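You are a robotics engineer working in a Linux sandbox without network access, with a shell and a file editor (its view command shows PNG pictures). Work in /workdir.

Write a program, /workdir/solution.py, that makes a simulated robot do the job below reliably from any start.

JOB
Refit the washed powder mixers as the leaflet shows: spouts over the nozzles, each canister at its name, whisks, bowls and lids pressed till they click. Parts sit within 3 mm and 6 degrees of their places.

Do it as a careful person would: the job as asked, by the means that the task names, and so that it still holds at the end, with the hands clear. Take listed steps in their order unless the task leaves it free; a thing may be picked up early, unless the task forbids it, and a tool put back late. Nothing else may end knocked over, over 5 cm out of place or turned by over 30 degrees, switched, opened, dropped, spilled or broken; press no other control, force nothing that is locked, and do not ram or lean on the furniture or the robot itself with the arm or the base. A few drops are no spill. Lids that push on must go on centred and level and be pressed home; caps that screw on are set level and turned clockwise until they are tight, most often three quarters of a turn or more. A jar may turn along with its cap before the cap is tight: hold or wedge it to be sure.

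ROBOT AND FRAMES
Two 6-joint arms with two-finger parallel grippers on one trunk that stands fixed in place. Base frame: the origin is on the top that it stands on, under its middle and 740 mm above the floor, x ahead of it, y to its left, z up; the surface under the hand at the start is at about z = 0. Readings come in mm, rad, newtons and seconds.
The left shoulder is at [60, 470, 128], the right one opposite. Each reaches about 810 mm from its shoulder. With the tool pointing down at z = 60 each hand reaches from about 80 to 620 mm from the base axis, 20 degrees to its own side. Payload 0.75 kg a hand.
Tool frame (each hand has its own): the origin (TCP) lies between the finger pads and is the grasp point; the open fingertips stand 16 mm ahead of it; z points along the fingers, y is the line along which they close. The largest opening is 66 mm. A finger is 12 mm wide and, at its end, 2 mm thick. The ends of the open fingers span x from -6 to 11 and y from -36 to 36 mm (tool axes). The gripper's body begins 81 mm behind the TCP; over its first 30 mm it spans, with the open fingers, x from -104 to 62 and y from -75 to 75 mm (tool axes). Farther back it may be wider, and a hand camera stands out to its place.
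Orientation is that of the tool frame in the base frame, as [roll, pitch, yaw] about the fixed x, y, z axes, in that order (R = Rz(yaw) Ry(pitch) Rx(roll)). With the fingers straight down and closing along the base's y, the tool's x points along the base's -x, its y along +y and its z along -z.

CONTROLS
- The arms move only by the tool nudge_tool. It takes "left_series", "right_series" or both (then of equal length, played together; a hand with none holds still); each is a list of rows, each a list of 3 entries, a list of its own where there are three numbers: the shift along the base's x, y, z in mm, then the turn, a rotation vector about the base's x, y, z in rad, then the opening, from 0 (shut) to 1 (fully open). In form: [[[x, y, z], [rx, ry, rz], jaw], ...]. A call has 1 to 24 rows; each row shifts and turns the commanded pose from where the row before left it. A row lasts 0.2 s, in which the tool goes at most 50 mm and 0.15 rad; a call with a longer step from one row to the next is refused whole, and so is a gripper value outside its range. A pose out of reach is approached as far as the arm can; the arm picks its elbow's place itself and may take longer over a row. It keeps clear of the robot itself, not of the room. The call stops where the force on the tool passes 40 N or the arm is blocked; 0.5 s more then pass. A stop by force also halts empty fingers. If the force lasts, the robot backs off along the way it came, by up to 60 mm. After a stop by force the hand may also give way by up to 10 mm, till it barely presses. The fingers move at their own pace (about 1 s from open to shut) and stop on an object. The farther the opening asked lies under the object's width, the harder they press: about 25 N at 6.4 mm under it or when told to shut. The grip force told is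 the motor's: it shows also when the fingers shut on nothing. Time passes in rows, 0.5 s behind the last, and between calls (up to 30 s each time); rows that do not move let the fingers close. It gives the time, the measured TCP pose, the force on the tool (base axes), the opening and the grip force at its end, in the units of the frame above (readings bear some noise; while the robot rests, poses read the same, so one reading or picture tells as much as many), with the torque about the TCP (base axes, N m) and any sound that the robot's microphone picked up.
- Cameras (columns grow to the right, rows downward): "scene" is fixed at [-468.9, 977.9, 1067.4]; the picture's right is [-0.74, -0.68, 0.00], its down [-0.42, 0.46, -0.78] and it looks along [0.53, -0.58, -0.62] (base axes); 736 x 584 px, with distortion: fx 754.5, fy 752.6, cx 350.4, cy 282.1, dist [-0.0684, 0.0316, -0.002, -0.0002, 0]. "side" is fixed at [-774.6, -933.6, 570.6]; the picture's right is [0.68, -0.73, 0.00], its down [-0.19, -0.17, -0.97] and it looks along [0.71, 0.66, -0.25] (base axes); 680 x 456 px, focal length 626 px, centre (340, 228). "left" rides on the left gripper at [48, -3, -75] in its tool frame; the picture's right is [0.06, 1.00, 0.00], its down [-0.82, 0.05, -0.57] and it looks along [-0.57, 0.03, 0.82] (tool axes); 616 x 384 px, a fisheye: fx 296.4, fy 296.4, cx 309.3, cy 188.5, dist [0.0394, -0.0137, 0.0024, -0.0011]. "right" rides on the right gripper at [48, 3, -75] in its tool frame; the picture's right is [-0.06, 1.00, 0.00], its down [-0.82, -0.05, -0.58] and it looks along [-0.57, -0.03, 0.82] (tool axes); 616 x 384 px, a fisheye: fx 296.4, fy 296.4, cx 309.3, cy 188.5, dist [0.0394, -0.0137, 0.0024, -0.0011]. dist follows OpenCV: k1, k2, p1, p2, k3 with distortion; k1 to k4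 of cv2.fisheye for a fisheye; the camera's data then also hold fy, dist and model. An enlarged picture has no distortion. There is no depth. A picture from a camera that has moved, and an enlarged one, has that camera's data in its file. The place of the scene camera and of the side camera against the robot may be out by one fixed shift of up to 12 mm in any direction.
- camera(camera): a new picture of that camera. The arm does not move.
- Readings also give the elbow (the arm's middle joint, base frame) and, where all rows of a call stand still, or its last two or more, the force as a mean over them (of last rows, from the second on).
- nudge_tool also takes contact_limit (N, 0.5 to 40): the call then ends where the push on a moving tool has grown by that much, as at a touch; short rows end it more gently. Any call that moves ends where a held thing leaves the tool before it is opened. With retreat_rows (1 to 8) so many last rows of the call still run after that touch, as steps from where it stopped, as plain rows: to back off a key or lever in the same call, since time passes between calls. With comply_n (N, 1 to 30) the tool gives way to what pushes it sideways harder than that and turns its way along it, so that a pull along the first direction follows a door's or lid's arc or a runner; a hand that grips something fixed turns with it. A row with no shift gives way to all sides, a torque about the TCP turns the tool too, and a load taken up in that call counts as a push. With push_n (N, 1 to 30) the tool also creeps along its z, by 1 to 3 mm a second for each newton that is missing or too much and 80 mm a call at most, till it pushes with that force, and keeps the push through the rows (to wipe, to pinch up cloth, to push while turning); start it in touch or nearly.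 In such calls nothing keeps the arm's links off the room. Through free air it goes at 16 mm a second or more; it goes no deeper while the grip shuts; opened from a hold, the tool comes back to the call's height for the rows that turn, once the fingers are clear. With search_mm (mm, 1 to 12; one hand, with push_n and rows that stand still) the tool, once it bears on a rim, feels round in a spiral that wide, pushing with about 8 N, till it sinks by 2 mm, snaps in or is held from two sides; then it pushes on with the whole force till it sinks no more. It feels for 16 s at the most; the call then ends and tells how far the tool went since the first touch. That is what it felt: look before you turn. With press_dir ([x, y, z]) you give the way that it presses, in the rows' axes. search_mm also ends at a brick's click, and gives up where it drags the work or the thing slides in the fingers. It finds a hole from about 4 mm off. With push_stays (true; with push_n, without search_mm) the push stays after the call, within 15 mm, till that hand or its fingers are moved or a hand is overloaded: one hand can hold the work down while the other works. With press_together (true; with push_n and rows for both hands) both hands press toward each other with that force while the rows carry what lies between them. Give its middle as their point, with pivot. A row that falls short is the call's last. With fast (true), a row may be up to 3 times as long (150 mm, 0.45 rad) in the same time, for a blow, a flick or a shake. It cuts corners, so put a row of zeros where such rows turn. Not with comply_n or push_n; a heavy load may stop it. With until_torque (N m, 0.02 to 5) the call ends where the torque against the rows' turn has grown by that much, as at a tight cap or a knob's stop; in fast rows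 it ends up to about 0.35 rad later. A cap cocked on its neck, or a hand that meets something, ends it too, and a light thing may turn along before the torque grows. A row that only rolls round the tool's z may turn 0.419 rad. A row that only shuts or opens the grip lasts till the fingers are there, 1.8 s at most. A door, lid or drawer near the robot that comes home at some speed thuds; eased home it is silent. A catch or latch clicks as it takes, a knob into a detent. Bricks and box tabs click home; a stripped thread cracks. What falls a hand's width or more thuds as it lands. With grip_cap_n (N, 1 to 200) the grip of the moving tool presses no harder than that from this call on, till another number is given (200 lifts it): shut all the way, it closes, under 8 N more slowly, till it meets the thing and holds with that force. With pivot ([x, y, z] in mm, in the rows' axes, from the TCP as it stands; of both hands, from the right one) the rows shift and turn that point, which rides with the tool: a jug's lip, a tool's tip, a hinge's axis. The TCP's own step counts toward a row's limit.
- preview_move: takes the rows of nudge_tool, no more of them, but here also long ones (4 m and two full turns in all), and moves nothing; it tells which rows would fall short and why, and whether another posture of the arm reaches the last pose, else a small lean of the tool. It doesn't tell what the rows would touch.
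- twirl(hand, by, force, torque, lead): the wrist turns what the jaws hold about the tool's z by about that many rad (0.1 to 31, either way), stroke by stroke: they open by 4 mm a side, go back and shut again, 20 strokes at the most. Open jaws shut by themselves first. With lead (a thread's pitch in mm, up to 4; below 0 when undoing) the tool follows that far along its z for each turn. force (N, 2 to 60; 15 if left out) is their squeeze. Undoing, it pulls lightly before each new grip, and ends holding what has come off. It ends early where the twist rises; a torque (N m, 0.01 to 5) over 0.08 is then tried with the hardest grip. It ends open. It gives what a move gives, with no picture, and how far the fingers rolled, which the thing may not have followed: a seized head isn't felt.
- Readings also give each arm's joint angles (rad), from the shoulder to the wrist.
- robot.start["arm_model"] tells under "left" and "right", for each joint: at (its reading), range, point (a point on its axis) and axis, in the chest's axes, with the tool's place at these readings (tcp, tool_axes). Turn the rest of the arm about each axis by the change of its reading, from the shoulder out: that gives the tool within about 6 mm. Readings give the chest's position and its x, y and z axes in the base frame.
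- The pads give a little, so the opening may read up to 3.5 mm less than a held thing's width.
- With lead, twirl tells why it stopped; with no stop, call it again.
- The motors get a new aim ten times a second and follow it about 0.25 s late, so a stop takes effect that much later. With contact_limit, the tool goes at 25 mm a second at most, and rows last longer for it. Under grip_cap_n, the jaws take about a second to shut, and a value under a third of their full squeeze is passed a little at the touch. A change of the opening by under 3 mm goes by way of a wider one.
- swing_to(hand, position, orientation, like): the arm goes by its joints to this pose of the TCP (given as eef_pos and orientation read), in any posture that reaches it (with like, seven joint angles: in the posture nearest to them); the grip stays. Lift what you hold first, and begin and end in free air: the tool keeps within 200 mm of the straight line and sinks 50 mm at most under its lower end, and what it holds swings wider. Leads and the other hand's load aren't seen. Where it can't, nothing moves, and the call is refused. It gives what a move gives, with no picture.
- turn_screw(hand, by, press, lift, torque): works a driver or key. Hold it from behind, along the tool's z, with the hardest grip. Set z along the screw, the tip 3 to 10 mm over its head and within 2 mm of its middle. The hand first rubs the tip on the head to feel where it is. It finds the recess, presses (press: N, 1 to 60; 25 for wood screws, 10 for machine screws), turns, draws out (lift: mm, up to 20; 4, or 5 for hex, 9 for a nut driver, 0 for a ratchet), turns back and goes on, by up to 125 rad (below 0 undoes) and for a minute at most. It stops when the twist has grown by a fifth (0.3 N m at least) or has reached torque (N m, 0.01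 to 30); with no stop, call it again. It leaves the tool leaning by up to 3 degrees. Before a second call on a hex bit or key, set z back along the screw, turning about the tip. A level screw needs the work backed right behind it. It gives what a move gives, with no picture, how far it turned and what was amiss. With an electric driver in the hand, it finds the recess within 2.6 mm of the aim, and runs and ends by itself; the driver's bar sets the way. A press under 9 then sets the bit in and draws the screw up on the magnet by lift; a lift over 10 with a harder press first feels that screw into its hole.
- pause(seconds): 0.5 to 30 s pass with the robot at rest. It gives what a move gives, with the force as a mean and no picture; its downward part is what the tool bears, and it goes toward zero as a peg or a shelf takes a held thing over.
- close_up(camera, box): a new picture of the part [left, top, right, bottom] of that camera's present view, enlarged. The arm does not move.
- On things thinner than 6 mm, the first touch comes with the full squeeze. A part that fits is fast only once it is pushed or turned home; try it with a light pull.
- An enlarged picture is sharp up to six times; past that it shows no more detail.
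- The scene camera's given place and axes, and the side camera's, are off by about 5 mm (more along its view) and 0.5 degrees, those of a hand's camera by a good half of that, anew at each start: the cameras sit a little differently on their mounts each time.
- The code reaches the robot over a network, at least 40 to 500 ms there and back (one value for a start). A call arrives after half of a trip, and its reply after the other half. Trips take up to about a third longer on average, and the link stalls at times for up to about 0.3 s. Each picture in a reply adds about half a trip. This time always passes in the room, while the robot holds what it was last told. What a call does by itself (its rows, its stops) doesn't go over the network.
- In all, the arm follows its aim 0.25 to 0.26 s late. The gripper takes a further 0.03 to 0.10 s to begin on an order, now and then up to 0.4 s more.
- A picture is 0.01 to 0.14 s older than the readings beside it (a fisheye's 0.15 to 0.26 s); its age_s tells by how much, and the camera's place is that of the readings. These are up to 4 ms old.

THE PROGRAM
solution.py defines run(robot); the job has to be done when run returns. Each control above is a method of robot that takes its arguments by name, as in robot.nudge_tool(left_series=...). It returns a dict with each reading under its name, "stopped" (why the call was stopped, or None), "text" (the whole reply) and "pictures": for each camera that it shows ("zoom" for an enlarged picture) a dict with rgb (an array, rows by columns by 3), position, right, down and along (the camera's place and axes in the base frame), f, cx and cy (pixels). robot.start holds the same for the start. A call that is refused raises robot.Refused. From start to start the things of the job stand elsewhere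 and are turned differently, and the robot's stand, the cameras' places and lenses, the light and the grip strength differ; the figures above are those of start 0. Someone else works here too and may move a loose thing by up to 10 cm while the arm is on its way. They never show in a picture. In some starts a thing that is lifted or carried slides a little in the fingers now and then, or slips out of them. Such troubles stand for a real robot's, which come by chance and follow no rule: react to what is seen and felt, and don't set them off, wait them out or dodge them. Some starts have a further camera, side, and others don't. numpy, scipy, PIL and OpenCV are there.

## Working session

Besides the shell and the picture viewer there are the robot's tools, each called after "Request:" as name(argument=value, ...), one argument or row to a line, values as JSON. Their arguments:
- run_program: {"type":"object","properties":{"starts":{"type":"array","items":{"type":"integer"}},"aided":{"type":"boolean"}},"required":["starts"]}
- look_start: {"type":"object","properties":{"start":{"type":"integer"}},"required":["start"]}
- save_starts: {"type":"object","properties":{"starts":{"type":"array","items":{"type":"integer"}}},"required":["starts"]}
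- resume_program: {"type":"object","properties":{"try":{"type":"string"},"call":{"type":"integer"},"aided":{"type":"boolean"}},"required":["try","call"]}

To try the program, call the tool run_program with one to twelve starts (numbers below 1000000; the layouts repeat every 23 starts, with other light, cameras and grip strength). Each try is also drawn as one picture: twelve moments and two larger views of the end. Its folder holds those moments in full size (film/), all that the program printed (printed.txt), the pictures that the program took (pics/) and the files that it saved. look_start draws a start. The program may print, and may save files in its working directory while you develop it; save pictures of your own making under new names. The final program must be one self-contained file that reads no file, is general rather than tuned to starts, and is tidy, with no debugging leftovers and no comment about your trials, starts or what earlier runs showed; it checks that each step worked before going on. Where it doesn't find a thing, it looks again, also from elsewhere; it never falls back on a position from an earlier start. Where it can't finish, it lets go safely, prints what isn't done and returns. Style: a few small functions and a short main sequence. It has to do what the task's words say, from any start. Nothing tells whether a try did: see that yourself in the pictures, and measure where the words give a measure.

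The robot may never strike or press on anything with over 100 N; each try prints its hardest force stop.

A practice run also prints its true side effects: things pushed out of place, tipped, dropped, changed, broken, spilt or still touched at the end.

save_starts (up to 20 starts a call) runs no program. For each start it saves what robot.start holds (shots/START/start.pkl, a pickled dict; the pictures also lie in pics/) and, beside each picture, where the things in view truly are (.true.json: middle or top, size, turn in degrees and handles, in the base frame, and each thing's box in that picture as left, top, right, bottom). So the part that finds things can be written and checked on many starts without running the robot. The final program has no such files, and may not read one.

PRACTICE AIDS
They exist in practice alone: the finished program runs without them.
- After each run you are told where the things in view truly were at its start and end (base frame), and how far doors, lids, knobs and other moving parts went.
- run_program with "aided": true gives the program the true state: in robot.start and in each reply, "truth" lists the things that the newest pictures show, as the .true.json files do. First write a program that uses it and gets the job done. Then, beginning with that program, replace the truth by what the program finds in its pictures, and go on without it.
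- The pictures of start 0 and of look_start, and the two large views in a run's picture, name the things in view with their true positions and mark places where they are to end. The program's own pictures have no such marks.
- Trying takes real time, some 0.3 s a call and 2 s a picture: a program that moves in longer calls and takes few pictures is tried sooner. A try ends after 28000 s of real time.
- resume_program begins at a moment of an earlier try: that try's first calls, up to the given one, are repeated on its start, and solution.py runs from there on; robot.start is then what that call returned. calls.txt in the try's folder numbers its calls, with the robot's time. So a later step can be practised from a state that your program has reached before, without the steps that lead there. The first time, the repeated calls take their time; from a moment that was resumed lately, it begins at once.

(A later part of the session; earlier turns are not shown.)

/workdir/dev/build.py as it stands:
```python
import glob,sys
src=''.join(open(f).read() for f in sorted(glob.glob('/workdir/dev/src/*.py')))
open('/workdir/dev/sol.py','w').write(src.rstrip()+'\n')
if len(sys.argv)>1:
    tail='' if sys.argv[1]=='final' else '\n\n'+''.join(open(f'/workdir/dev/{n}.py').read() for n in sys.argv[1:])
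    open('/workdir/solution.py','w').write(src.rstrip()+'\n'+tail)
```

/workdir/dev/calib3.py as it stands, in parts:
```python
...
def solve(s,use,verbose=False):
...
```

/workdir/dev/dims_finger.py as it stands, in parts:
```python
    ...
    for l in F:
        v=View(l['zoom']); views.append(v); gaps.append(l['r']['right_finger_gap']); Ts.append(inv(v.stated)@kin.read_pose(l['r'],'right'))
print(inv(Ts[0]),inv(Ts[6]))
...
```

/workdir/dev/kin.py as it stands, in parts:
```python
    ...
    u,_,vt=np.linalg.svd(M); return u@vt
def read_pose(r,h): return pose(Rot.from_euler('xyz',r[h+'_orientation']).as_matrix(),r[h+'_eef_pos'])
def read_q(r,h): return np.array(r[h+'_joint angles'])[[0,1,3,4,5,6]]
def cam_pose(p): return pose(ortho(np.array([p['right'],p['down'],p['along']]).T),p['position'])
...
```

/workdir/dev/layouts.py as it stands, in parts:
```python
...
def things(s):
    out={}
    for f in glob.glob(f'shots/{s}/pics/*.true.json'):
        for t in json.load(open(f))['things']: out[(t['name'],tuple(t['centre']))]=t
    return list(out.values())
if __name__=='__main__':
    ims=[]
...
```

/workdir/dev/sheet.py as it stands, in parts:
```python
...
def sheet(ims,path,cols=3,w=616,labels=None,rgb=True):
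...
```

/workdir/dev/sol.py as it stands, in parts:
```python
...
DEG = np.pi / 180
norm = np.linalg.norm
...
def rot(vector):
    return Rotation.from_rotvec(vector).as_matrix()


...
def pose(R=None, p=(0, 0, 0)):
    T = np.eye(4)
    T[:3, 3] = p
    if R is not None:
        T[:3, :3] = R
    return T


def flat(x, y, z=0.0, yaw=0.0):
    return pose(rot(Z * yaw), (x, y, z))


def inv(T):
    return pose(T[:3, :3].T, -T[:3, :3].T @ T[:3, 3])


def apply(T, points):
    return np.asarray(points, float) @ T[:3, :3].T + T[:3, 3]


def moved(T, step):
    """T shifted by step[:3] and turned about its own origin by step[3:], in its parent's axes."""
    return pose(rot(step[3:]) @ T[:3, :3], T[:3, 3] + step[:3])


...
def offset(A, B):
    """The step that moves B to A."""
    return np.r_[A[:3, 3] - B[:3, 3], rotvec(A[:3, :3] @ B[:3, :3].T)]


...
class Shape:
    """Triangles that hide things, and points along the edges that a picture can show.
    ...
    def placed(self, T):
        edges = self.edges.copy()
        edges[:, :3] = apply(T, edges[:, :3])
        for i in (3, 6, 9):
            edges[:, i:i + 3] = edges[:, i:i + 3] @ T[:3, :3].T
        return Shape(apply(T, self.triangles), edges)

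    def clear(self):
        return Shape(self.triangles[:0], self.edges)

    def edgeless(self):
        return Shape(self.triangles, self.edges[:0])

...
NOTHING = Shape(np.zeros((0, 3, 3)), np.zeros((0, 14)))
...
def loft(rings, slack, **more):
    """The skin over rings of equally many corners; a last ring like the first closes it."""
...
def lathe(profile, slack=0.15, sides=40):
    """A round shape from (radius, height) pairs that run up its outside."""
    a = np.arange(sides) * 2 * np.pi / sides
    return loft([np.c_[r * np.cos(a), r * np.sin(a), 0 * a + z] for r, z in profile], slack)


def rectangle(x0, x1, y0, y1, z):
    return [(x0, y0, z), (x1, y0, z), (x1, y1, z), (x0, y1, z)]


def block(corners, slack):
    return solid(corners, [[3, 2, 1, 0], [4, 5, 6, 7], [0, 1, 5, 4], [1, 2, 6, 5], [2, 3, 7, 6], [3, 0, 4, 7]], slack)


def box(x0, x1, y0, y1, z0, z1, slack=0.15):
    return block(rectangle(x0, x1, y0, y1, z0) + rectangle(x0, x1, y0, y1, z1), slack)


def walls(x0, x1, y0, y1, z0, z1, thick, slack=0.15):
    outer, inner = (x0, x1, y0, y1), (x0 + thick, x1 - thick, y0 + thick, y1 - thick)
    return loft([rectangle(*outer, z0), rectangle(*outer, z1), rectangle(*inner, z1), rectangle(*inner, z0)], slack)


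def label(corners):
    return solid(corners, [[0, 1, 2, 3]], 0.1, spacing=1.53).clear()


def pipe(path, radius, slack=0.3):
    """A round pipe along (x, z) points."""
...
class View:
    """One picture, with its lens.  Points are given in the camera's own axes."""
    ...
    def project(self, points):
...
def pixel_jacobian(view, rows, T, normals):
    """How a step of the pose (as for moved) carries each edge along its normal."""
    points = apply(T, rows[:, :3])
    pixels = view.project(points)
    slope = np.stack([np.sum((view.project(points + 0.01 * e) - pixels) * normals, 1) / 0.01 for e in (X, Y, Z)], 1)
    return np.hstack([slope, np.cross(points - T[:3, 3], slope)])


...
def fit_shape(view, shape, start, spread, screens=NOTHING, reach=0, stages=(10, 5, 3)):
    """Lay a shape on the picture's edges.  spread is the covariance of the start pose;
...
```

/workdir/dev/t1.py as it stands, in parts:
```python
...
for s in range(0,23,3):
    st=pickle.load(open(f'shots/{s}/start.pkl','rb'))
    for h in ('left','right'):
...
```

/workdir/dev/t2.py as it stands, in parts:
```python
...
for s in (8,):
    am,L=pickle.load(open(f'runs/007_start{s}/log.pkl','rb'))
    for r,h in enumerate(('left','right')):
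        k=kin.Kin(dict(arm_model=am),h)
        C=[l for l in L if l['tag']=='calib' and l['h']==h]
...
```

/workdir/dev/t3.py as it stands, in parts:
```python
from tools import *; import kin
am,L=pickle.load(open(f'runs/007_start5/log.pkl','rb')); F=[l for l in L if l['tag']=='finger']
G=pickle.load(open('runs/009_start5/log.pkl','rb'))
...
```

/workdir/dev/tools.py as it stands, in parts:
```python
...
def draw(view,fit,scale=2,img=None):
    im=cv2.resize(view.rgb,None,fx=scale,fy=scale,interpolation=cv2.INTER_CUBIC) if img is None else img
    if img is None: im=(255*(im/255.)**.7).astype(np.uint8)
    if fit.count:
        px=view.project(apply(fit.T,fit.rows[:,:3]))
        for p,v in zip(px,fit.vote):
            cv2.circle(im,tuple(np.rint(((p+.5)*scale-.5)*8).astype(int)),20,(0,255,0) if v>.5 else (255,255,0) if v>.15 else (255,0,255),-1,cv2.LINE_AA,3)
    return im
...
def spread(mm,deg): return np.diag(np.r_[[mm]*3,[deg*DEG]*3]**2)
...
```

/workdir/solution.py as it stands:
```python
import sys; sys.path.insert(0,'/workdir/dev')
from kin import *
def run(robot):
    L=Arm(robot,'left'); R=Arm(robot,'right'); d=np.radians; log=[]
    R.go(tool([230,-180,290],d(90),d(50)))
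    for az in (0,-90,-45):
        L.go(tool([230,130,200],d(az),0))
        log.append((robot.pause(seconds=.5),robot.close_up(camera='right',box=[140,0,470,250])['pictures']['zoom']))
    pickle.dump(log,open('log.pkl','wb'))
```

View /workdir/pics/a.png

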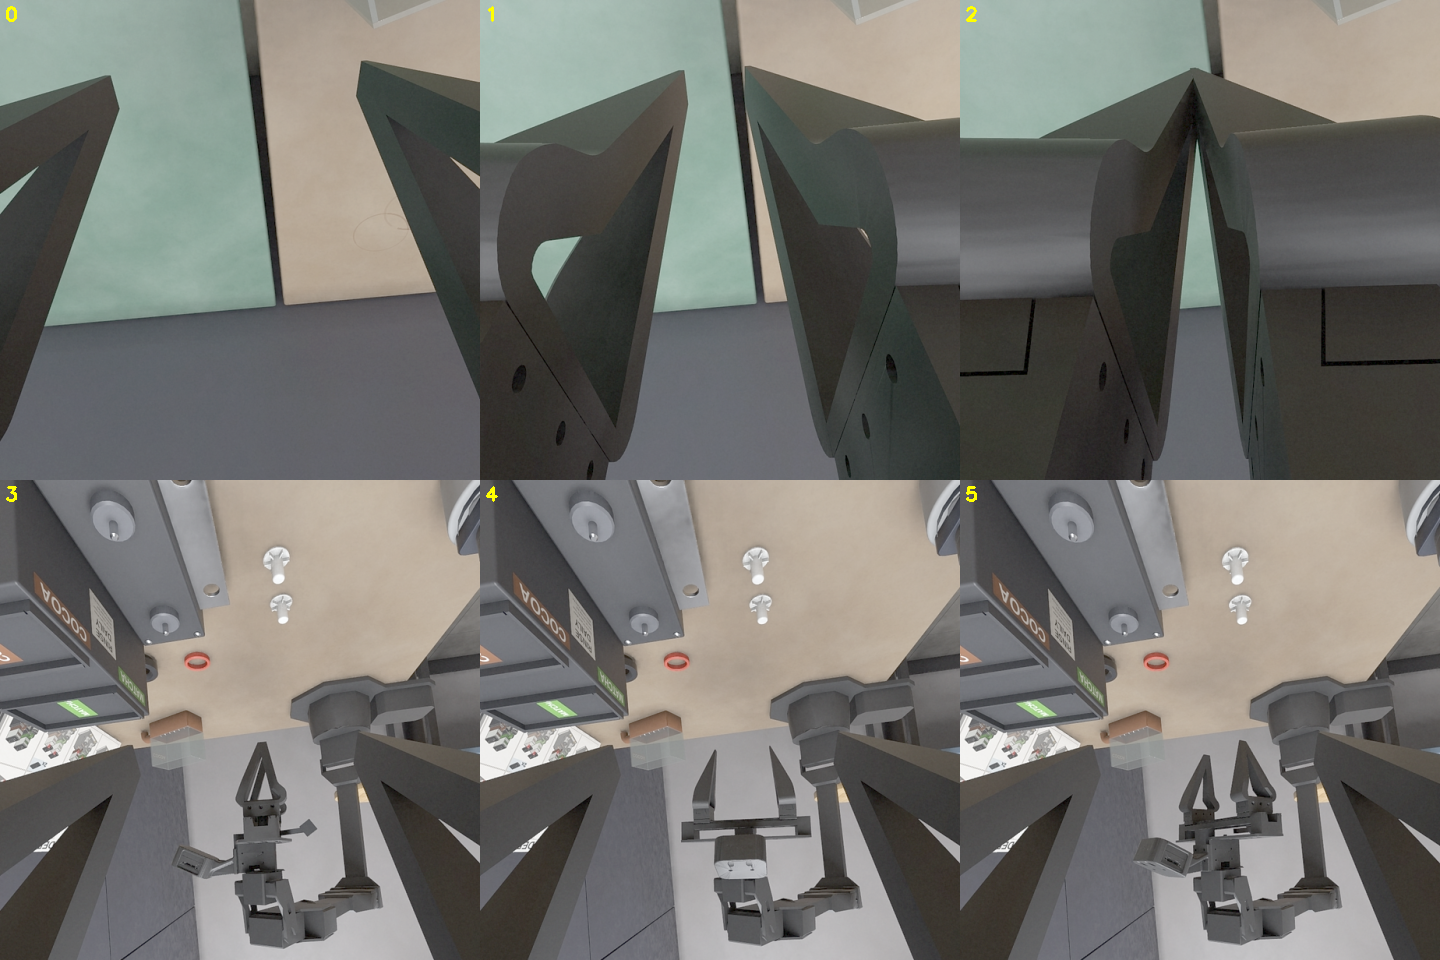

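```bash
cd /workdir; rm -f pics/a.png; cat > dev/dims_finger2.py <<'E'
from tools import *; import kin, inspect
def finger(x0=0.6,x1=10.4,tz=17.7,t=1.5,a0=-15.,a1=23.5,b0=6.3,b1=24.,cx=15.,cz=-46.,cr=12.5,cy=6.,b2=6.3):
    base=[(a0,b2,-50),(a1,b0,-50),(a1,b1,-50),(a0,b1,-50)]
    horn=block(base+rectangle(x0,x1,0,t,tz),.15)
    drum=lathe([(0,0),(cr,0),(cr,24),(0,24)],.3,24).placed(pose(rot(-X*np.pi/2),(cx,cy,cz)))
    return horn+drum+box(-15,22,7,30,-75,-50).edgeless()
def mirror(S):
    M=np.diag([1,-1,1,1.]); S=S.placed(M); S.triangles=S.triangles[:,::-1]; return S
def both(gap,**P):
    f=finger(**P).placed(flat(0,gap/2)); return f+mirror(f)
if __name__=='__main__':
    am,L=pickle.load(open(f'runs/007_start5/log.pkl','rb')); F=[l for l in L if l['tag']=='finger'][:5]
    V=[View(l['zoom']) for l in F]; G=[l['r']['right_finger_gap'] for l in F]; T=inv(V[0].stated)@kin.read_pose(F[0]['r'],'right'); print(G)
    P={k:v.default for k,v in inspect.signature(finger).parameters.items()}; P0=dict(P); free=list(P)
    for span in (25,16,10,6,4,4):
        H=np.eye(len(free))/9; g=np.array([P0[k]-P[k] for k in free])/9; fits=[]
        for v,gap in zip(V,G):
            S=both(gap,**P); n=len(S.edges); S.edges=np.c_[S.edges,np.arange(n)]
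            f=fit_shape(v,S,T,spread(.001,.0001),stages=(span,)); fits.append(f)
            J=pixel_jacobian(v,f.rows,f.T,f.normals); idx=f.rows[:,14].astype(int)
            K=np.stack([np.sum(J[:,:3]*(((both(gap,**{**P,k:P[k]+1e-5}).edges[:,:3]-S.edges[:,:3])/1e-5)[idx]@f.T[:3,:3].T),1) for k in free],1)
            H+=K.T@(K*f.w[:,None]); g+=K.T@(f.w*f.miss)
        for k,x in zip(free,np.linalg.solve(H,g)): P[k]+=x
        print({k:round(float(v),2) for k,v in P.items()},[round(f.support,2) for f in fits])
    sheet([draw(v,f) for v,f in zip(V[::2],fits[::2])],'pics/a.png',cols=3,w=480)
E
python3 dev/dims_finger2.py
```

```text
[66.0, 50.0, 32.8, 16.0, 6.0]
{'x0': -0.33, 'x1': 10.52, 'tz': 17.86, 't': 2.59, 'a0': -15.1, 'a1': 24.16, 'b0': 6.1, 'b1': 23.74, 'cx': 14.89, 'cz': -46.02, 'cr': 12.5, 'cy': 6.11, 'b2': 6.33} [np.float64(0.49), np.float64(0.46), np.float64(0.4), np.float64(0.45), np.float64(0.51)]
{'x0': -0.57, 'x1': 10.54, 'tz': 17.68, 't': 2.39, 'a0': -15.14, 'a1': 24.31, 'b0': 6.07, 'b1': 26.77, 'cx': 14.85, 'cz': -46.09, 'cr': 12.53, 'cy': 6.2, 'b2': 6.36} [np.float64(0.55), np.float64(0.5), np.float64(0.41), np.float64(0.44), np.float64(0.49)]
{'x0': -0.65, 'x1': 10.62, 'tz': 17.36, 't': 2.11, 'a0': -15.17, 'a1': 24.34, 'b0': 6.06, 'b1': 29.08, 'cx': 14.83, 'cz': -46.18, 'cr': 12.57, 'cy': 6.27, 'b2': 6.39} [np.float64(0.52), np.float64(0.49), np.float64(0.4), np.float64(0.42), np.float64(0.46)]
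{'x0': -0.69, 'x1': 10.76, 'tz': 16.89, 't': 2.0, 'a0': -15.2, 'a1': 24.34, 'b0': 6.04, 'b1': 30.01, 'cx': 14.78, 'cz': -46.19, 'cr': 12.64, 'cy': 6.33, 'b2': 6.43} [np.float64(0.5), np.float64(0.48), np.float64(0.41), np.float64(0.42), np.float64(0.45)]
{'x0': -0.72, 'x1': 10.81, 'tz': 16.68, 't': 2.0, 'a0': -15.24, 'a1': 24.36, 'b0': 6.01, 'b1': 30.21, 'cx': 14.87, 'cz': -46.25, 'cr': 12.61, 'cy': 6.39, 'b2': 6.46} [np.float64(0.49), np.float64(0.48), np.float64(0.41), np.float64(0.42), np.float64(0.45)]
{'x0': -0.76, 'x1': 10.82, 'tz': 16.61, 't': 2.02, 'a0': -15.24, 'a1': 24.4, 'b0': 5.97, 'b1': 30.25, 'cx': 14.78, 'cz': -46.17, 'cr': 12.67, 'cy': 6.47, 'b2': 6.49} [np.float64(0.5), np.float64(0.48), np.float64(0.42), np.float64(0.43), np.float64(0.45)]
```

View /workdir/pics/a.png

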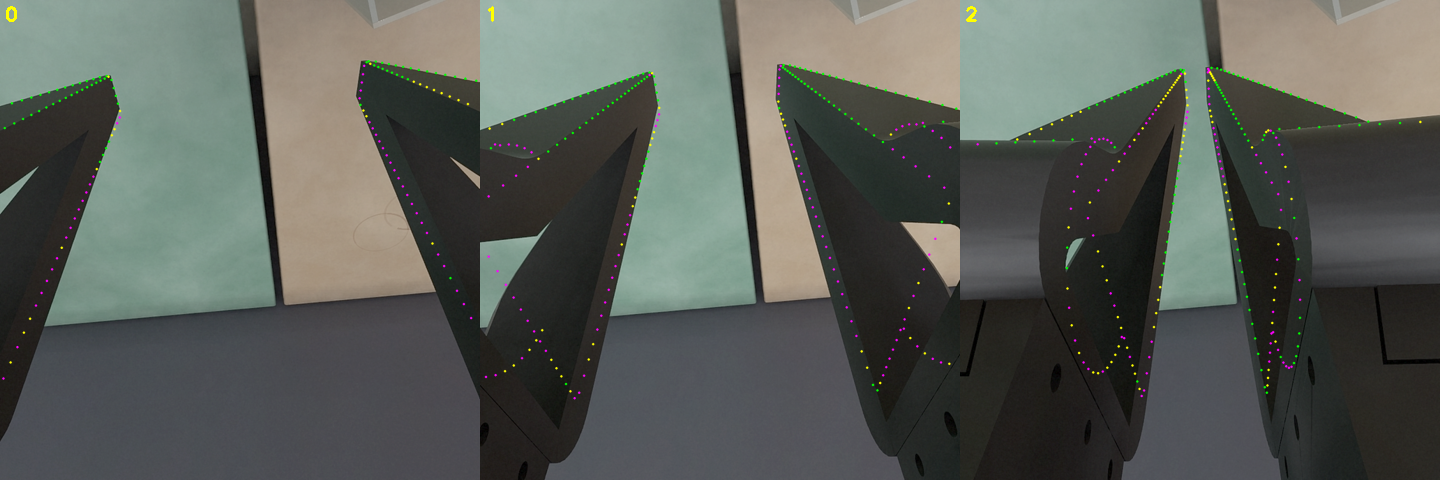

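```bash
cd /workdir; rm -f pics/a.png; cat > dev/dims_finger2.py <<'E'
from tools import *; import kin, inspect
def finger(x0=0.,x1=10.6,tz=17.4,t=1.5,a0=-19.,a1=24.3,b0=6.1,b1=29.,b2=6.3):
    horn=block([(a0,b2,-50),(a1,b0,-50),(a1,b1,-50),(a0,b1,-50)]+rectangle(x0,x1,0,t,tz),.1)
    horn.edges=horn.edges[horn.edges[:,2]>-45]
    drum=lathe([(0,0),(13,0),(13,26),(0,26)],.3,12).placed(pose(rot(-X*np.pi/2),(15.5,5.5,-46)))
    return horn+(drum+box(-19,22,6.5,32,-75,-50)).edgeless()
def mirror(S):
    M=np.diag([1,-1,1,1.]); S=S.placed(M); S.triangles=S.triangles[:,::-1]; return S
def both(gap,**P):
    f=finger(**P).placed(flat(0,gap/2)); return f+mirror(f)
if __name__=='__main__':
    V=[];G=[];Ts=[];own=[]
    for n,s in enumerate((5,8)):
        am,L=pickle.load(open(f'runs/007_start{s}/log.pkl','rb')); F=[l for l in L if l['tag']=='finger'][:5]
        V+=[View(l['zoom']) for l in F]; G+=[l['r']['right_finger_gap'] for l in F]; Ts.append(inv(V[-1].stated)@kin.read_pose(F[-1]['r'],'right')); own+=[n]*5
    T0=list(Ts)
    P={k:v.default for k,v in inspect.signature(finger).parameters.items()}; P0=dict(P); free=list(P); m=len(free); pri=np.linalg.inv(spread(2.5,.3))
    for span in (25,25,16,10,6,4,4):
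        H=np.eye(m+12)/25; g=np.r_[np.array([P0[k]-P[k] for k in free])/25,-pri@offset(Ts[0],T0[0]),-pri@offset(Ts[1],T0[1])]; fits=[]
        H[m:m+6,m:m+6]=H[m+6:,m+6:]=pri
        for v,gap,n in zip(V,G,own):
            S=both(gap,**P); S.edges=np.c_[S.edges,np.arange(len(S.edges))]
            f=fit_shape(v,S,Ts[n],spread(.001,.0001),stages=(span,)); fits.append(f)
            J=pixel_jacobian(v,f.rows,f.T,f.normals); idx=f.rows[:,14].astype(int)
            K=np.zeros((len(idx),m+12)); K[:,m+6*n:m+6*n+6]=J
            K[:,:m]=np.stack([np.sum(J[:,:3]*(((both(gap,**{**P,k:P[k]+1e-5}).edges[:,:3]-S.edges[:,:3])/1e-5)[idx]@f.T[:3,:3].T),1) for k in free],1)
            H+=K.T@(K*f.w[:,None]); g+=K.T@(f.w*f.miss)
        d=np.linalg.solve(H,g)
        for k,x in zip(free,d): P[k]+=x
        Ts=[moved(Ts[n],d[m+6*n:m+6*n+6]) for n in (0,1)]
        print({k:round(float(v),2) for k,v in P.items()},np.array([f.support for f in fits]))
    for n in (0,1): print(offset(inv(Ts[n]),inv(T0[n]))*[1,1,1,57,57,57])
    sheet([draw(v,f) for v,f in zip(V[::4],fits[::4])],'pics/a.png',cols=3,w=480)
    E={}
    for s in range(23):
        st=pickle.load(open(f'shots/{s}/start.pkl','rb'))
        for h in ('left','right'):
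            v=View(st['pictures'][h]); T=inv(v.stated)@kin.read_pose(st,h)
            f=fit_shape(v,both(st[h+'_finger_gap'],**P),T,spread(3,.3),reach=12,stages=(6,4,3)); E.setdefault(h,[]).append(np.r_[offset(inv(f.T),inv(T))*[1,1,1,57,57,57],f.support])
    for h in E: print(h,np.array(E[h]).T.round(1),np.median(E[h],0),np.std(E[h],0),sep='\n')
E
python3 dev/dims_finger2.py
```

```text
{'x0': 1.1, 'x1': 11.05, 'tz': 17.13, 't': 1.55, 'a0': -21.83, 'a1': 24.12, 'b0': 6.66, 'b1': 31.52, 'b2': 6.62} [0.63 0.69 0.76 0.76 0.77 0.45 0.45 0.45 0.49 0.49]
{'x0': 1.3, 'x1': 11.45, 'tz': 17.05, 't': 1.6, 'a0': -22.64, 'a1': 24.29, 'b0': 6.82, 'b1': 32.24, 'b2': 6.68} [0.86 0.89 0.9  0.87 0.87 0.68 0.65 0.62 0.63 0.64]
{'x0': 1.32, 'x1': 11.48, 'tz': 17.02, 't': 1.51, 'a0': -22.64, 'a1': 24.26, 'b0': 7.0, 'b1': 32.71, 'b2': 6.66} [0.93 0.93 0.92 0.9  0.89 0.91 0.91 0.89 0.88 0.86]
{'x0': 1.33, 'x1': 11.47, 'tz': 17.02, 't': 1.52, 'a0': -22.65, 'a1': 24.25, 'b0': 7.03, 'b1': 32.74, 'b2': 6.66} [0.94 0.93 0.92 0.9  0.89 0.92 0.93 0.91 0.91 0.89]
{'x0': 1.33, 'x1': 11.46, 'tz': 17.03, 't': 1.53, 'a0': -22.65, 'a1': 24.24, 'b0': 7.05, 'b1': 32.78, 'b2': 6.66} [0.93 0.93 0.9  0.89 0.88 0.92 0.92 0.9  0.91 0.88]
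{'x0': 1.34, 'x1': 11.46, 'tz': 17.03, 't': 1.55, 'a0': -22.65, 'a1': 24.23, 'b0': 7.07, 'b1': 32.82, 'b2': 6.66} [0.93 0.92 0.89 0.88 0.86 0.91 0.91 0.9  0.9  0.87]
{'x0': 1.34, 'x1': 11.46, 'tz': 17.03, 't': 1.55, 'a0': -22.65, 'a1': 24.22, 'b0': 7.08, 'b1': 32.84, 'b2': 6.66} [0.93 0.92 0.9  0.88 0.86 0.92 0.91 0.9  0.9  0.87]
[ 1.15  0.43 -1.44  0.04  0.07 -0.01]
[-0.75 -0.52  0.73 -0.29 -0.08 -0.06]
left
[[ 2.9  4.6  3.9  3.5  2.9  2.7  2.8 -0.7  0.8  1.2  0.7  3.4 -1.4 -2.6  3.4  3.1  0.5  4.4  3.8  2.2  0.3  2.9 -1. ]
 [ 1.5  0.5  0.2  1.1  1.7  1.3 -0.1 -0.4 -0.7 -2.9  0.7 -2.4  0.1  3.  -1.5 -0.5 -0.1 -0.6  3.3  0.2 -1.3  0.4  3.1]
 [ 1.5  1.3 -4.3  3.8  3.7  4.4  0.3  1.5  0.4  1.5  3.7 -0.4  3.   4.5  2.2  0.4  3.4  0.2  3.3  1.3  4.3  1.2  0.5]
 [ 0.1 -0.2  0.2 -0.1 -0.  -0.   0.  -0.1 -0.4 -0.1  0.2  0.1  0.2 -0.1  0.2 -0.2 -0.1 -0.  -0.1  0.1 -0.   0.  -0.3]
 [-0.1  0.1  0.1 -0.  -0.   0.2 -0.1 -0.1  0.1 -0.   0.1  0.1  0.  -0.   0.  -0.2  0.1  0.   0.   0.  -0.2  0.1 -0.2]
 [-0.2 -0.1 -0.1  0.1 -0.1  0.2 -0.2 -0.1  0.2  0.  -0.3 -0.1 -0.3  0.  -0.1 -0.   0.1  0.   0.2 -0.2 -0.3  0.   0.1]
 [ 0.9  0.8  0.9  0.8  0.4  0.7  0.9  0.9  0.8  0.4  0.8  0.5  0.9  0.8  0.6  0.8  0.9  0.9  0.6  0.8  0.9  0.8  0.9]]
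[ 2.84  0.16  1.5  -0.03  0.02 -0.06  0.84]
[1.96 1.57 1.99 0.15 0.11 0.16 0.16]
right
[[ 2.2  2.9  2.7  1.8  2.   0.5  3.4  4.5 -1.   4.2  2.   1.2  2.3  3.8  3.5  4.5  4.8  2.3 -0.3  2.1  2.6  2.3  1.4]
 [ 1.6  0.8 -1.8 -2.8  0.5  0.5 -1.1  1.6 -0.4  0.5 -1.2 -1.2 -2.1  1.2 -1.9 -0.1 -1.3  0.7 -3.1 -2.7  2.5  1.8  2.6]
 [-1.   0.4  3.  -1.4 -0.3 -1.7  2.5 -2.7  1.2  3.2  2.9  1.3  1.4 -0.4 -0.8  0.9 -4.2  3.7  1.5  6.9  4.9 -0.3  7.2]
 [-0.1  0.1 -0.1  0.  -0.   0.1 -0.  -0.  -0.2 -0.2 -0.1 -0.  -0.  -0.2 -0.1  0.3 -0.  -0.1 -0.2  0.1  0.2  0.1 -0. ]
 [ 0.1  0.2 -0.1  0.2  0.   0.1 -0.1 -0.2 -0.1 -0.2  0.1 -0.  -0.  -0.2  0.1  0.  -0.1  0.  -0.1  0.3 -0.   0.1  0.1]
 [ 0.2  0.   0.2  0.1 -0.   0.   0.   0.1  0.1  0.1  0.2  0.2 -0.   0.2  0.1 -0.2  0.1  0.3  0.3 -0.1 -0.1  0.2 -0.1]
 [ 0.8  0.9  0.8  0.9  0.4  0.9  0.6  0.9  0.9  0.9  0.9  0.4  0.4  0.9  0.4  0.8  0.9  0.8  0.9  0.6  0.9  0.8  0.5]]
[ 2.3  -0.08  1.17 -0.02  0.    0.1   0.85]
[1.43 1.68 2.77 0.13 0.13 0.13 0.19]
```

View /workdir/pics/a.png

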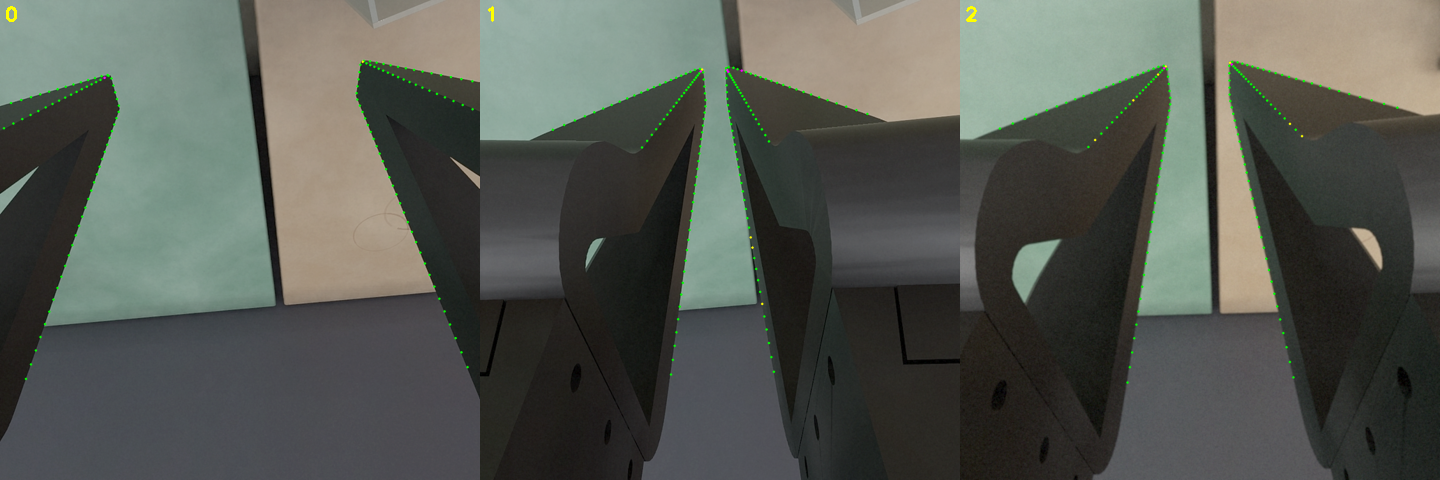

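```bash
cd /workdir
rm -f pics/a.png; cat > dev/t3.py <<'E'
from tools import *; from layouts import things
for s in range(23):
    for t in things(s):
        if 'leaf' in t['name'] or t['size'][2]>120: print(s,{k:v for k,v in t.items() if k!='box'})
for s in (2,4,11,13,16,22): print(s,np.mean(pickle.load(open('dev/allmach.pkl','rb'))[s],0),[(t['centre'],t['yaw'],t['tilt']) for t in things(s) if 'bowl'==t['name'][-4:]])
ims=[]
for s in (1,4,9,13):
    st=pickle.load(open(f'shots/{s}/start.pkl','rb')); ims+=[st['pictures']['scene']['rgb'],st['pictures']['side']['rgb']]
sheet(ims,'pics/a.png',cols=4,w=400)
E
python3 dev/t3.py
```

```text
9 {'name': 'mixer leaflet', 'centre': [679.0, 331.0, 133.0], 'size': [420.0, 193.0, 265.0], 'yaw': -87.0, 'tilt': 0, 'foot_top_z': [0.0, 265.0]}
10 {'name': 'mixer leaflet', 'centre': [629.0, 295.0, 133.0], 'size': [420.0, 193.0, 265.0], 'yaw': -90.0, 'tilt': 0, 'foot_top_z': [0.0, 265.0]}
11 {'name': 'mixer leaflet', 'centre': [682.0, 328.0, 133.0], 'size': [420.0, 193.0, 265.0], 'yaw': -90.0, 'tilt': 0, 'foot_top_z': [0.0, 265.0]}
15 {'name': 'mixer leaflet', 'centre': [611.0, 245.0, 133.0], 'size': [420.0, 193.0, 265.0], 'yaw': -91.0, 'tilt': 0, 'foot_top_z': [0.0, 265.0]}
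19 {'name': 'mixer leaflet', 'centre': [679.0, 345.0, 133.0], 'size': [420.0, 193.0, 265.0], 'yaw': -90.0, 'tilt': 0, 'foot_top_z': [0.0, 265.0]}
21 {'name': 'mixer leaflet', 'centre': [629.0, 395.0, 133.0], 'size': [420.0, 193.0, 265.0], 'yaw': -90.0, 'tilt': 0, 'foot_top_z': [0.0, 265.0]}
2 [257.98  39.54   2.16   0.2    0.55] [([382.0, -111.0, 31.0], -11.0, 0), ([274.0, -158.0, 31.0], -131.0, 0)]
4 [256.83  34.46  -1.18  -0.37   0.69] [([297.0, -91.0, 31.0], -103.0, 0), ([359.0, -207.0, 31.0], -104.0, 0)]
11 [319.51  -4.69  -3.04   0.04   0.71] [([375.0, -157.0, 31.0], -157.0, 0), ([388.0, -296.0, 31.0], -115.0, 0)]
13 [272.46  36.24  13.07  -0.32   0.47] [([342.0, -113.0, 31.0], 65.0, 0), ([347.0, -214.0, 31.0], -100.0, 0)]
16 [311.24  44.7    2.47  -0.01   0.61] [([347.0, -112.0, 31.0], -165.0, 0), ([429.0, -267.0, 31.0], -79.0, 0)]
22 [257.85  12.32 -11.73  -0.38   0.57] [([381.0, -125.0, 31.0], -22.0, 0), ([265.0, -211.0, 31.0], -105.0, 0)]
```

View /workdir/pics/a.png

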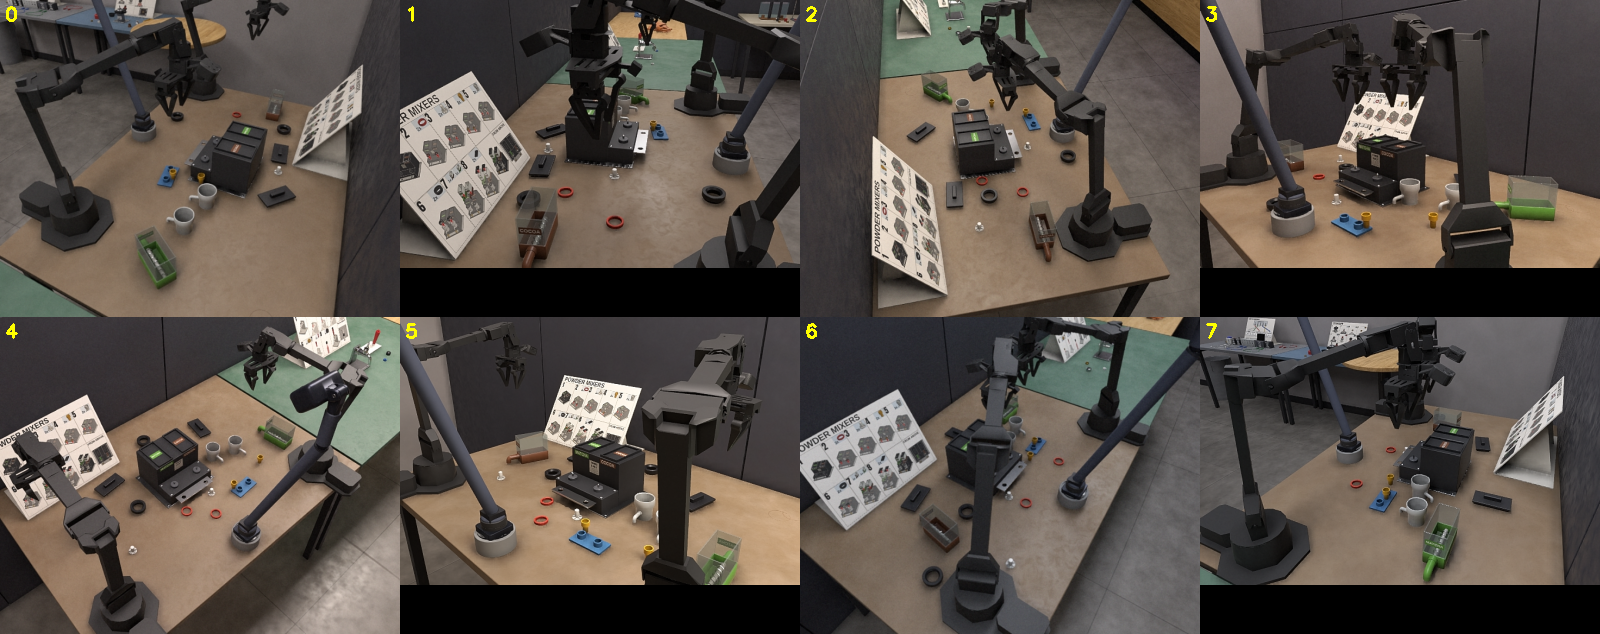

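```bash
cd /workdir; cat > dev/src/c_models.py <<'E'
# ------------------------------------------------- the machine and its parts
# The machine's origin lies on the table between its two bosses, x toward its tower.
# A part's origin is the middle of its underside; a spout points along its -x.

LANES = (55.0, -55.0)
DECK, BRACKET, TOWER = 54.6, 35.8, 140.0
HOLE_X, BAY_X = -52.0, 102.0


def bend(start, corner, end, count=5):
    t = np.linspace(0, 1, count)[:, None]
    return list((1 - t) ** 2 * start + 2 * t * (1 - t) * corner + t ** 2 * end)


def machine_shape():
    shape = (box(-34.3, 39.6, -99.2, 99.2, 3.1, DECK, 0.7) + box(39.6, 165.2, -99.2, 99.2, 3.1, TOWER, 0.7)
             + box(-67.8, -34.3, -79.6, 79.6, BRACKET - 4, BRACKET, 0.2) + box(-36.5, 168, -117.4, 117.4, 0.6, 3.1, 0.6)
             + label([(39.6, 20.1, 77.9), (39.6, -20.1, 77.9), (39.6, -20.1, 118), (39.6, 20.1, 118)]))
    lane = (lathe([(14.8, DECK), (14.8, 63.2), (13.5, 64.9), (0, 64.9)], 0.3)
            + lathe([(2.9, 64.9), (2.9, 74.8), (1.9, 75.8), (0, 75.8)], 0.3, 12)
            + lathe([(8.47, BRACKET), (8.45, BRACKET)]).clear().placed(flat(HOLE_X, 0))
            + loft([rectangle(42.1 + i, 161.7 - i, i - 32.6, 32.6 - i, z)
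                    for i, z in ((0, TOWER), (0, 147.9), (2.4, 147.9), (4, 146.3), (4, TOWER))], 0.3, spacing=4.1)
            + label(rectangle(91, 113.1, -23.1, 23.1, TOWER))
            + label([(39.6, 31, 121), (39.6, -31, 121), (39.6, -31, 135), (39.6, 31, 135)]))
    return sum((lane.placed(flat(0, y)) for y in LANES), shape)


def finger_shape():
    """The finger on the tool's +y side, with the jaws shut."""
    horn = block([(-25.2, 6.7, -51.2), (21.7, 7.1, -51.2), (21.7, 32.8, -51.2), (-25.2, 32.8, -51.2)]
                 + rectangle(-1.2, 9, 0, 1.55, 15.9), 0.1)
    drum = lathe([(0, 0), (13.5, 0), (13.5, 28), (0, 28)], sides=12).placed(pose(rot(-X * np.pi / 2), (13, 5.5, -48)))
    return Shape(horn.triangles, horn.edges[horn.edges[:, 2] > -40]) + (drum + box(-25, 21, 6.5, 34, -80, -51)).edgeless()


def fingers(gap):
    one = FINGER.placed(flat(0, gap / 2))
    other = one.placed(np.diag([1.0, -1, 1, 1]))
    return one + Shape(other.triangles[:, ::-1], other.edges)


MACHINE, FINGER = machine_shape(), finger_shape()
SEAL_SHAPE = lathe([(16.55, 0), (18.8, 0), (20, 1.3), (20, 7.7), (18.8, 9), (16.55, 9), (15.35, 7.7), (15.35, 1.3), (16.55, 0)])
WHISK_SHAPE = lathe([(0, 0), (14, 0), (14, 1.4), (6.47, 1.4)] + bend((6.47, 23), (6.47, 26), (3.5, 26)) + [(0, 26)], sides=32)
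NOZZLE_SHAPE = lathe([(5, 0), (7.53, 0), (7.53, 21.6), (11.55, 21.6), (11.55, 34), (9.25, 34), (9.25, 24), (5, 22), (5, 0)],
                     sides=32)
BOWL_SHAPE = (lathe([(24.1, 0), (24.1, 32), (25, 36), (28.1, 42), (29, 46), (29, 62), (26.3, 62), (25.3, 60), (25.3, 46),
                     (20.65, 33), (20.65, 0), (24.1, 0)], 0.25)
              + pipe([(-22, 23)] + bend((-44, 21), (-52, 20.3), (-52, 13)) + [(-52, 7.3)], 5))
TRAP_SHAPE = lathe([(23, 0), (24.3, 0), (24.3, 8), (29, 8), (29, 18), (28.5, 20), (20.9, 20), (16.85, 13.6), (23, 8), (23, 0)])
CANISTER_SHAPE = (walls(-55.1, 55.1, -27.9, 27.9, 0, 35.3, 2.7, 0.4) + walls(-55.1, 55.1, -27.9, 27.9, 35.3, 100, 2.7).clear()
                  + pipe([(-55, 23)] + bend((-86, 23), (-96.4, 23), (-96.4, 12)) + [(-96.4, 5)], 9.2, 0.6)
                  + label([(-55.1, 22.5, 63.3), (-55.1, -22.5, 63.3), (-55.1, -22.5, 79.2), (-55.1, 22.5, 79.2)]))
LID_SHAPE = (box(-55.5, 55.5, -28.25, 28.25, 6.8, 13.1, 0.3) + box(-51.3, 51.3, -24.1, 24.1, 0, 6.8, 0.4)
             + box(-25, 25, -6.6, 6.6, 13.1, 27.6, 0.6))


E
cat > dev/src/e_arm.py <<'E'
# -------------------------------------------------------------------- arms

UPPER_ARM, CROOK, FOREARM, HAND = 305.9, 0.1959, 300.0, 199.7
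JOINTS = [0, 1, 3, 4, 5, 6]
FULL_GAP = 66.0


class Trouble(Exception):
    """A step did not work out."""


def turn(axis, angles):
    """Rotation matrices about the y (1) or z (2) axis."""
    R, i, j = np.zeros(np.shape(angles) + (3, 3)), (axis + 1) % 3, (axis + 2) % 3
    R[..., axis, axis], R[..., j, i], R[..., i, j] = 1, np.sin(angles), -np.sin(angles)
    R[..., i, i] = R[..., j, j] = np.cos(angles)
    return R


def linkage(q, shoulder):
    """For joint angles (or many): the tool's pose, a point on each joint's axis, and those axes."""
    q = np.moveaxis(q, -1, 0)
    waist = turn(2, q[0])
    forearm = waist @ turn(1, q[1] + q[2])
    rolled = forearm @ turn(2, q[3])
    T = np.zeros(q.shape[1:] + (4, 4)) + np.eye(4)
    T[..., :3, :3] = rolled @ turn(1, q[4]) @ turn(2, q[5])
    elbow = shoulder + UPPER_ARM * (waist @ turn(1, q[1] + CROOK))[..., 2]
    wrist = elbow + FOREARM * forearm[..., 2]
    T[..., :3, 3] = wrist + HAND * T[..., :3, 2]
    points = np.stack([shoulder + 0 * elbow] * 2 + [elbow] + [wrist] * 3, -2)
    return T, points, np.stack([waist[..., 2], waist[..., 1], waist[..., 1], forearm[..., 2], rolled[..., 1], T[..., :3, 2]], -2)


def joint_angles(T, shoulder):
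    """The joint angles for a tool pose (or many); a pose beyond reach gives a straight arm."""
    wrist = T[..., :3, 3] - HAND * T[..., :3, 2] - shoulder
    span = norm(wrist, axis=-1)
    waist, lean = np.arctan2(wrist[..., 1], wrist[..., 0]), np.arccos(wrist[..., 2] / span)
    up, down = (np.arccos(np.clip((a * a + span * span - b * b) / (2 * a * span), -1, 1))
                for a, b in ((UPPER_ARM, FOREARM), (FOREARM, UPPER_ARM)))
    R = np.swapaxes(turn(2, waist) @ turn(1, lean + down), -1, -2) @ T[..., :3, :3]
    return np.stack([waist, lean - up - CROOK, up + down + CROOK, np.arctan2(R[..., 1, 2], R[..., 0, 2]),
                     np.arccos(np.clip(R[..., 2, 2], -1, 1)), np.arctan2(R[..., 2, 1], -R[..., 2, 0])], -1)


def weight_torques(q):
    """What the arm's own weight puts on each joint (N m)."""
    T, points, axes = linkage(q, np.zeros(3))
    centres = np.array([0.6 * points[2], 0.7 * points[2] + 0.3 * points[3], 0.3 * points[2] + 0.7 * points[3],
                        T[:3, 3] - 115 * T[:3, 2] - 7 * T[:3, 0]])
    borne = np.array([0.8, 0.32, 0.41, 0.72]) * (np.arange(6)[:, None] <= [1, 2, 3, 5])
    return np.sum(np.cross(np.sum(borne[..., None] * (centres - points[:, None]), 1), -0.00981 * Z) * axes, 1)


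class Arm:
    """One arm.  Its poses are true ones: the motors' readings put right by self.errors, which are
    six joint offsets, six joint flexes (rad per N m) and a step of the tool on the wrist."""

    def __init__(self, robot, side):
        model = robot.start["arm_model"][side]
        self.robot, self.side, self.reading = robot, side, robot.start
        self.shoulder = np.add(model["point"][1], robot.start["chest position"])
        self.signs = np.where([1, 0, 0, 1, 0, 1], np.sign(model["axis"][0][2]), 1)
        self.limits = np.array(model["range"])[JOINTS]
        self.mount = inv(self.read_pose()) @ View(robot.start["pictures"][side]).stated
        self.errors, self.fix, self.jaw = np.zeros(18), np.eye(4), 1.0

    def read(self, name):
        return np.array(self.reading[f"{self.side}_{name}"])

    def read_pose(self):
        return pose(Rotation.from_euler("xyz", self.read("orientation")).as_matrix(), self.read("eef_pos"))

    def joints(self):
        return self.read("joint angles")[JOINTS] * self.signs

    def slack(self, q):
        return self.errors[:6] + self.errors[6:12] * weight_torques(q)

    def tool_at(self, q):
        return linkage(q + self.slack(q), self.shoulder)[0] @ moved(np.eye(4), self.errors[12:])

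    def tool(self):
        """Where the tool is; self.fix is what the last look at the machine added to the model."""
        return self.fix @ self.tool_at(self.joints())

    def joints_for(self, T):
        q = joint_angles(inv(self.fix) @ T @ inv(moved(np.eye(4), self.errors[12:])), self.shoulder)
        return q - self.slack(q - self.errors[:6])

    def play(self, steps, **options):
        """Send steps of the tool (as for moved) and tell why they were stopped, if they were."""
        rows = [[s[:3].tolist(), s[3:].tolist(), float(self.jaw)] for s in np.reshape(steps, (-1, 6))]
        for i in range(0, len(rows), 24):
            self.reading = self.robot.nudge_tool(**{f"{self.side}_series": rows[i:i + 24]}, **options)
            if self.reading["stopped"]:
                break
        return self.reading["stopped"]

    def follow(self, waypoints, pace=1.0):
        """Go by the joints through the waypoints, easing in and out."""
        corners = np.vstack([self.joints(), waypoints])
        path = np.vstack([np.linspace(a, b, 40, endpoint=False) for a, b in zip(corners, corners[1:])] + [corners[-1]])
        T = linkage(path, self.shoulder)[0]
        turns = Rotation.from_matrix(T[1:, :3, :3] @ np.swapaxes(T[:-1, :3, :3], 1, 2)).magnitude()
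        effort = np.r_[0, np.cumsum(np.maximum(norm(np.diff(T[:, :3, 3], axis=0), axis=1) / 46, turns / 0.14))] / pace
        count = int(effort[-1]) + 4
        speed = np.minimum(1, np.minimum(np.arange(count) + 0.6, count - 0.4 - np.arange(count)) / 2.2)
        marks = np.r_[0, np.cumsum(speed)] * effort[-1] / speed.sum()
        T = linkage(np.stack([np.interp(marks, effort, column) for column in path.T], 1), self.shoulder)[0]
        return self.play([offset(b, a) for a, b in zip(T, T[1:])] + [np.zeros(6)] * 2)

    def slide(self, T, stride=15.0, rest=1, **options):
        """Go straight to T, by so many mm a row."""
        step = offset(linkage(self.joints_for(T), self.shoulder)[0], linkage(self.joints(), self.shoulder)[0])
        count = int(max(norm(step[:3]) / stride, norm(step[3:]) / 0.08)) + 1
        return self.play([step / count] * count + [np.zeros(6)] * rest, **options)

    def look(self, points=None):
        """A picture from the hand's camera, enlarged round the points if there are any."""
        if points is None:
            self.reading = self.robot.camera(camera=self.side)
            view = View(self.reading["pictures"][self.side])
        else:
            lens = View(self.robot.start["pictures"][self.side])
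            pixels = lens.project(apply(inv(self.tool() @ self.mount), points))
            low, high = np.maximum(pixels.min(0), 0), np.minimum(pixels.max(0), lens.size)
            half = np.clip(max(high - low) / 2, 52, lens.size[1] / 2)
            middle = np.clip((low + high) / 2, half, lens.size - half)
            self.reading = self.robot.close_up(camera=self.side, box=np.rint(np.r_[middle - half, middle + half]).astype(int).tolist())
            view = View(self.reading["pictures"]["zoom"])
        view.arm, view.joints, view.camera = self, self.joints(), self.tool() @ self.mount
        view.screens = fingers(self.read("finger_gap")).placed(inv(self.mount)).edgeless()
        return view


E
cat > dev/src/f_gauge.py <<'E'
# ------------------------------------------------------------- calibration

def spread(mm, degrees):
    """A pose's covariance from its standard errors, each one number or three."""
    return np.diag(np.r_[np.ones(3) * mm, np.ones(3) * degrees * DEG] ** 2)


def lever(arm):
    """Carries a small step about one point to a point that lies by arm from it."""
    return np.block([[np.eye(3), -np.cross(np.eye(3), arm)], [np.zeros((3, 3)), np.eye(3)]])


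def both(R):
    return np.kron(np.eye(2), R)


def camera_doubt(view, T, mm, degrees):
    """The covariance that a doubt about the camera's place lays on a thing at T."""
    A = lever(T[:3, 3] - view.camera[:3, 3])
    return A @ spread(mm, degrees) @ A.T


def measure(view, shape, T, doubt, screens=NOTHING, **options):
    """fit_shape for a shape thought to be at T in the room; the screens are given in the room too."""
    eye = inv(view.camera)
    B = both(eye[:3, :3])
    fit = fit_shape(view, shape, eye @ T, B @ doubt @ B.T, view.screens + screens.placed(eye), **options)
    fit.seen, fit.T, fit.weight = fit.T, view.camera @ fit.T, B.T @ fit.weight @ B
    return fit


class Gauge:
    """Finds the machine's place and both arms' errors from the hand cameras' views of the machine."""

    ARM_DOUBT = np.r_[[0.04] * 6, 1e-6, 0.002, 0.007, 0.01, 0.01, 1e-6, [1.0] * 3, [0.005] * 3]
    MACHINE_DOUBT = np.array([100, 100, 0.3, 1e-4, 1e-4, 0.3])

    def __init__(self, arms, machine):
        self.arms, self.machine, self.sights = arms, machine, []
        self.prior = np.r_[self.ARM_DOUBT, self.ARM_DOUBT, self.MACHINE_DOUBT] ** -2
        self.covariance = np.diag(1 / self.prior)

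    def slopes(self, arm, q):
        """How the machine, as seen from these joint angles, parts from the model with each unknown."""
        tool, points, axes = linkage(q + arm.slack(q), arm.shoulder)
        joints = np.vstack([np.cross(axes, self.machine[:3, 3] - points).T, axes.T])
        J = np.hstack([np.zeros((6, 36)), -np.eye(6)])
        first = 18 * self.arms.index(arm)
        J[:, first:first + 18] = np.hstack([joints, joints * weight_torques(q),
                                            lever(self.machine[:3, 3] - tool[:3, 3]) @ both(tool[:3, :3])])
        return J

    def doubt(self, view):
        J = self.slopes(view.arm, view.joints)
        return J @ self.covariance @ J.T + camera_doubt(view, self.machine, 0.8, 0.15)

    def add(self, view, fit):
        doubt = np.linalg.inv(fit.weight + np.linalg.inv(spread(50, 20))) + camera_doubt(view, self.machine, 0.6, 0.1)
        self.sights.append((view.arm, view.joints, fit.seen, np.linalg.inv(doubt)))
        for robust in (len(self.sights) > 12, True, True):
            self.solve(robust)

    def solve(self, robust):
        H = np.diag(self.prior)
        g = -self.prior * np.r_[self.arms[0].errors, self.arms[1].errors, 0, 0, self.machine[2, 3], 0, 0, 0]
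        for arm, q, seen, weight in self.sights:
            miss, J = offset(self.machine, arm.tool_at(q) @ arm.mount @ seen), self.slopes(arm, q)
            weight = weight / (1 + robust * (miss @ weight @ miss) / 15)
            H, g = H + J.T @ weight @ J, g + J.T @ weight @ miss
        self.covariance = np.linalg.inv(H)
        step = self.covariance @ g
        self.arms[0].errors += step[:18]
        self.arms[1].errors += step[18:36]
        self.machine = moved(self.machine, step[36:])


E
python3 dev/build.py; cat > dev/t1.py <<'E'
from tools import *
import sol,time
class R: pass
for s in (0,3):
    r=R(); r.start=pickle.load(open(f'shots/{s}/start.pkl','rb'))
    for h in ('left','right'):
        a=Arm(r,h); print(offset(a.tool(),a.read_pose())*[1,1,1,1e3,1e3,1e3],(a.joints_for(a.tool())-a.joints())*1e3,weight_torques(a.joints()))
t=time.time()
for i in range(100): a.tool()
print(time.time()-t)
print(a.mount,[len(s.edges) for s in (MACHINE,SEAL_SHAPE,BOWL_SHAPE)],len(MACHINE.triangles))
E
sed -i '/^def spread/d' dev/tools.py; python3 dev/t1.py
```

```text
[ 0.12 -0.23 -0.41  0.04  2.3  -2.  ] [ 0. -0.  0. -0. -0.  0.] [ 0.    6.05  3.06 -0.04  0.01  0.  ]
[-0.08 -0.19  0.36  2.06  0.06  0.8 ] [ 0.  0. -0. -0.  0.  0.] [ 0.    5.    3.16  0.04  0.02 -0.  ]
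[ 0.28 -0.32  0.23  0.23 -0.59 -0.76] [ 0. -0.  0.  0. -0.  0.] [ 0.    2.33  3.13 -0.    0.04  0.  ]
[-0.16 -0.36  0.01 -1.17  1.29 -1.3 ] [ 0.  0. -0.  0.  0.  0.] [ 0.    2.43  2.96  0.    0.04 -0.  ]
0.024862051010131836
[[ -0.06  -0.82  -0.57  47.64]
 [  1.    -0.05  -0.04   3.08]
 [  0.    -0.58   0.82 -75.15]
 [  0.     0.     0.     1.  ]] [4860, 1040, 3516] 632
```

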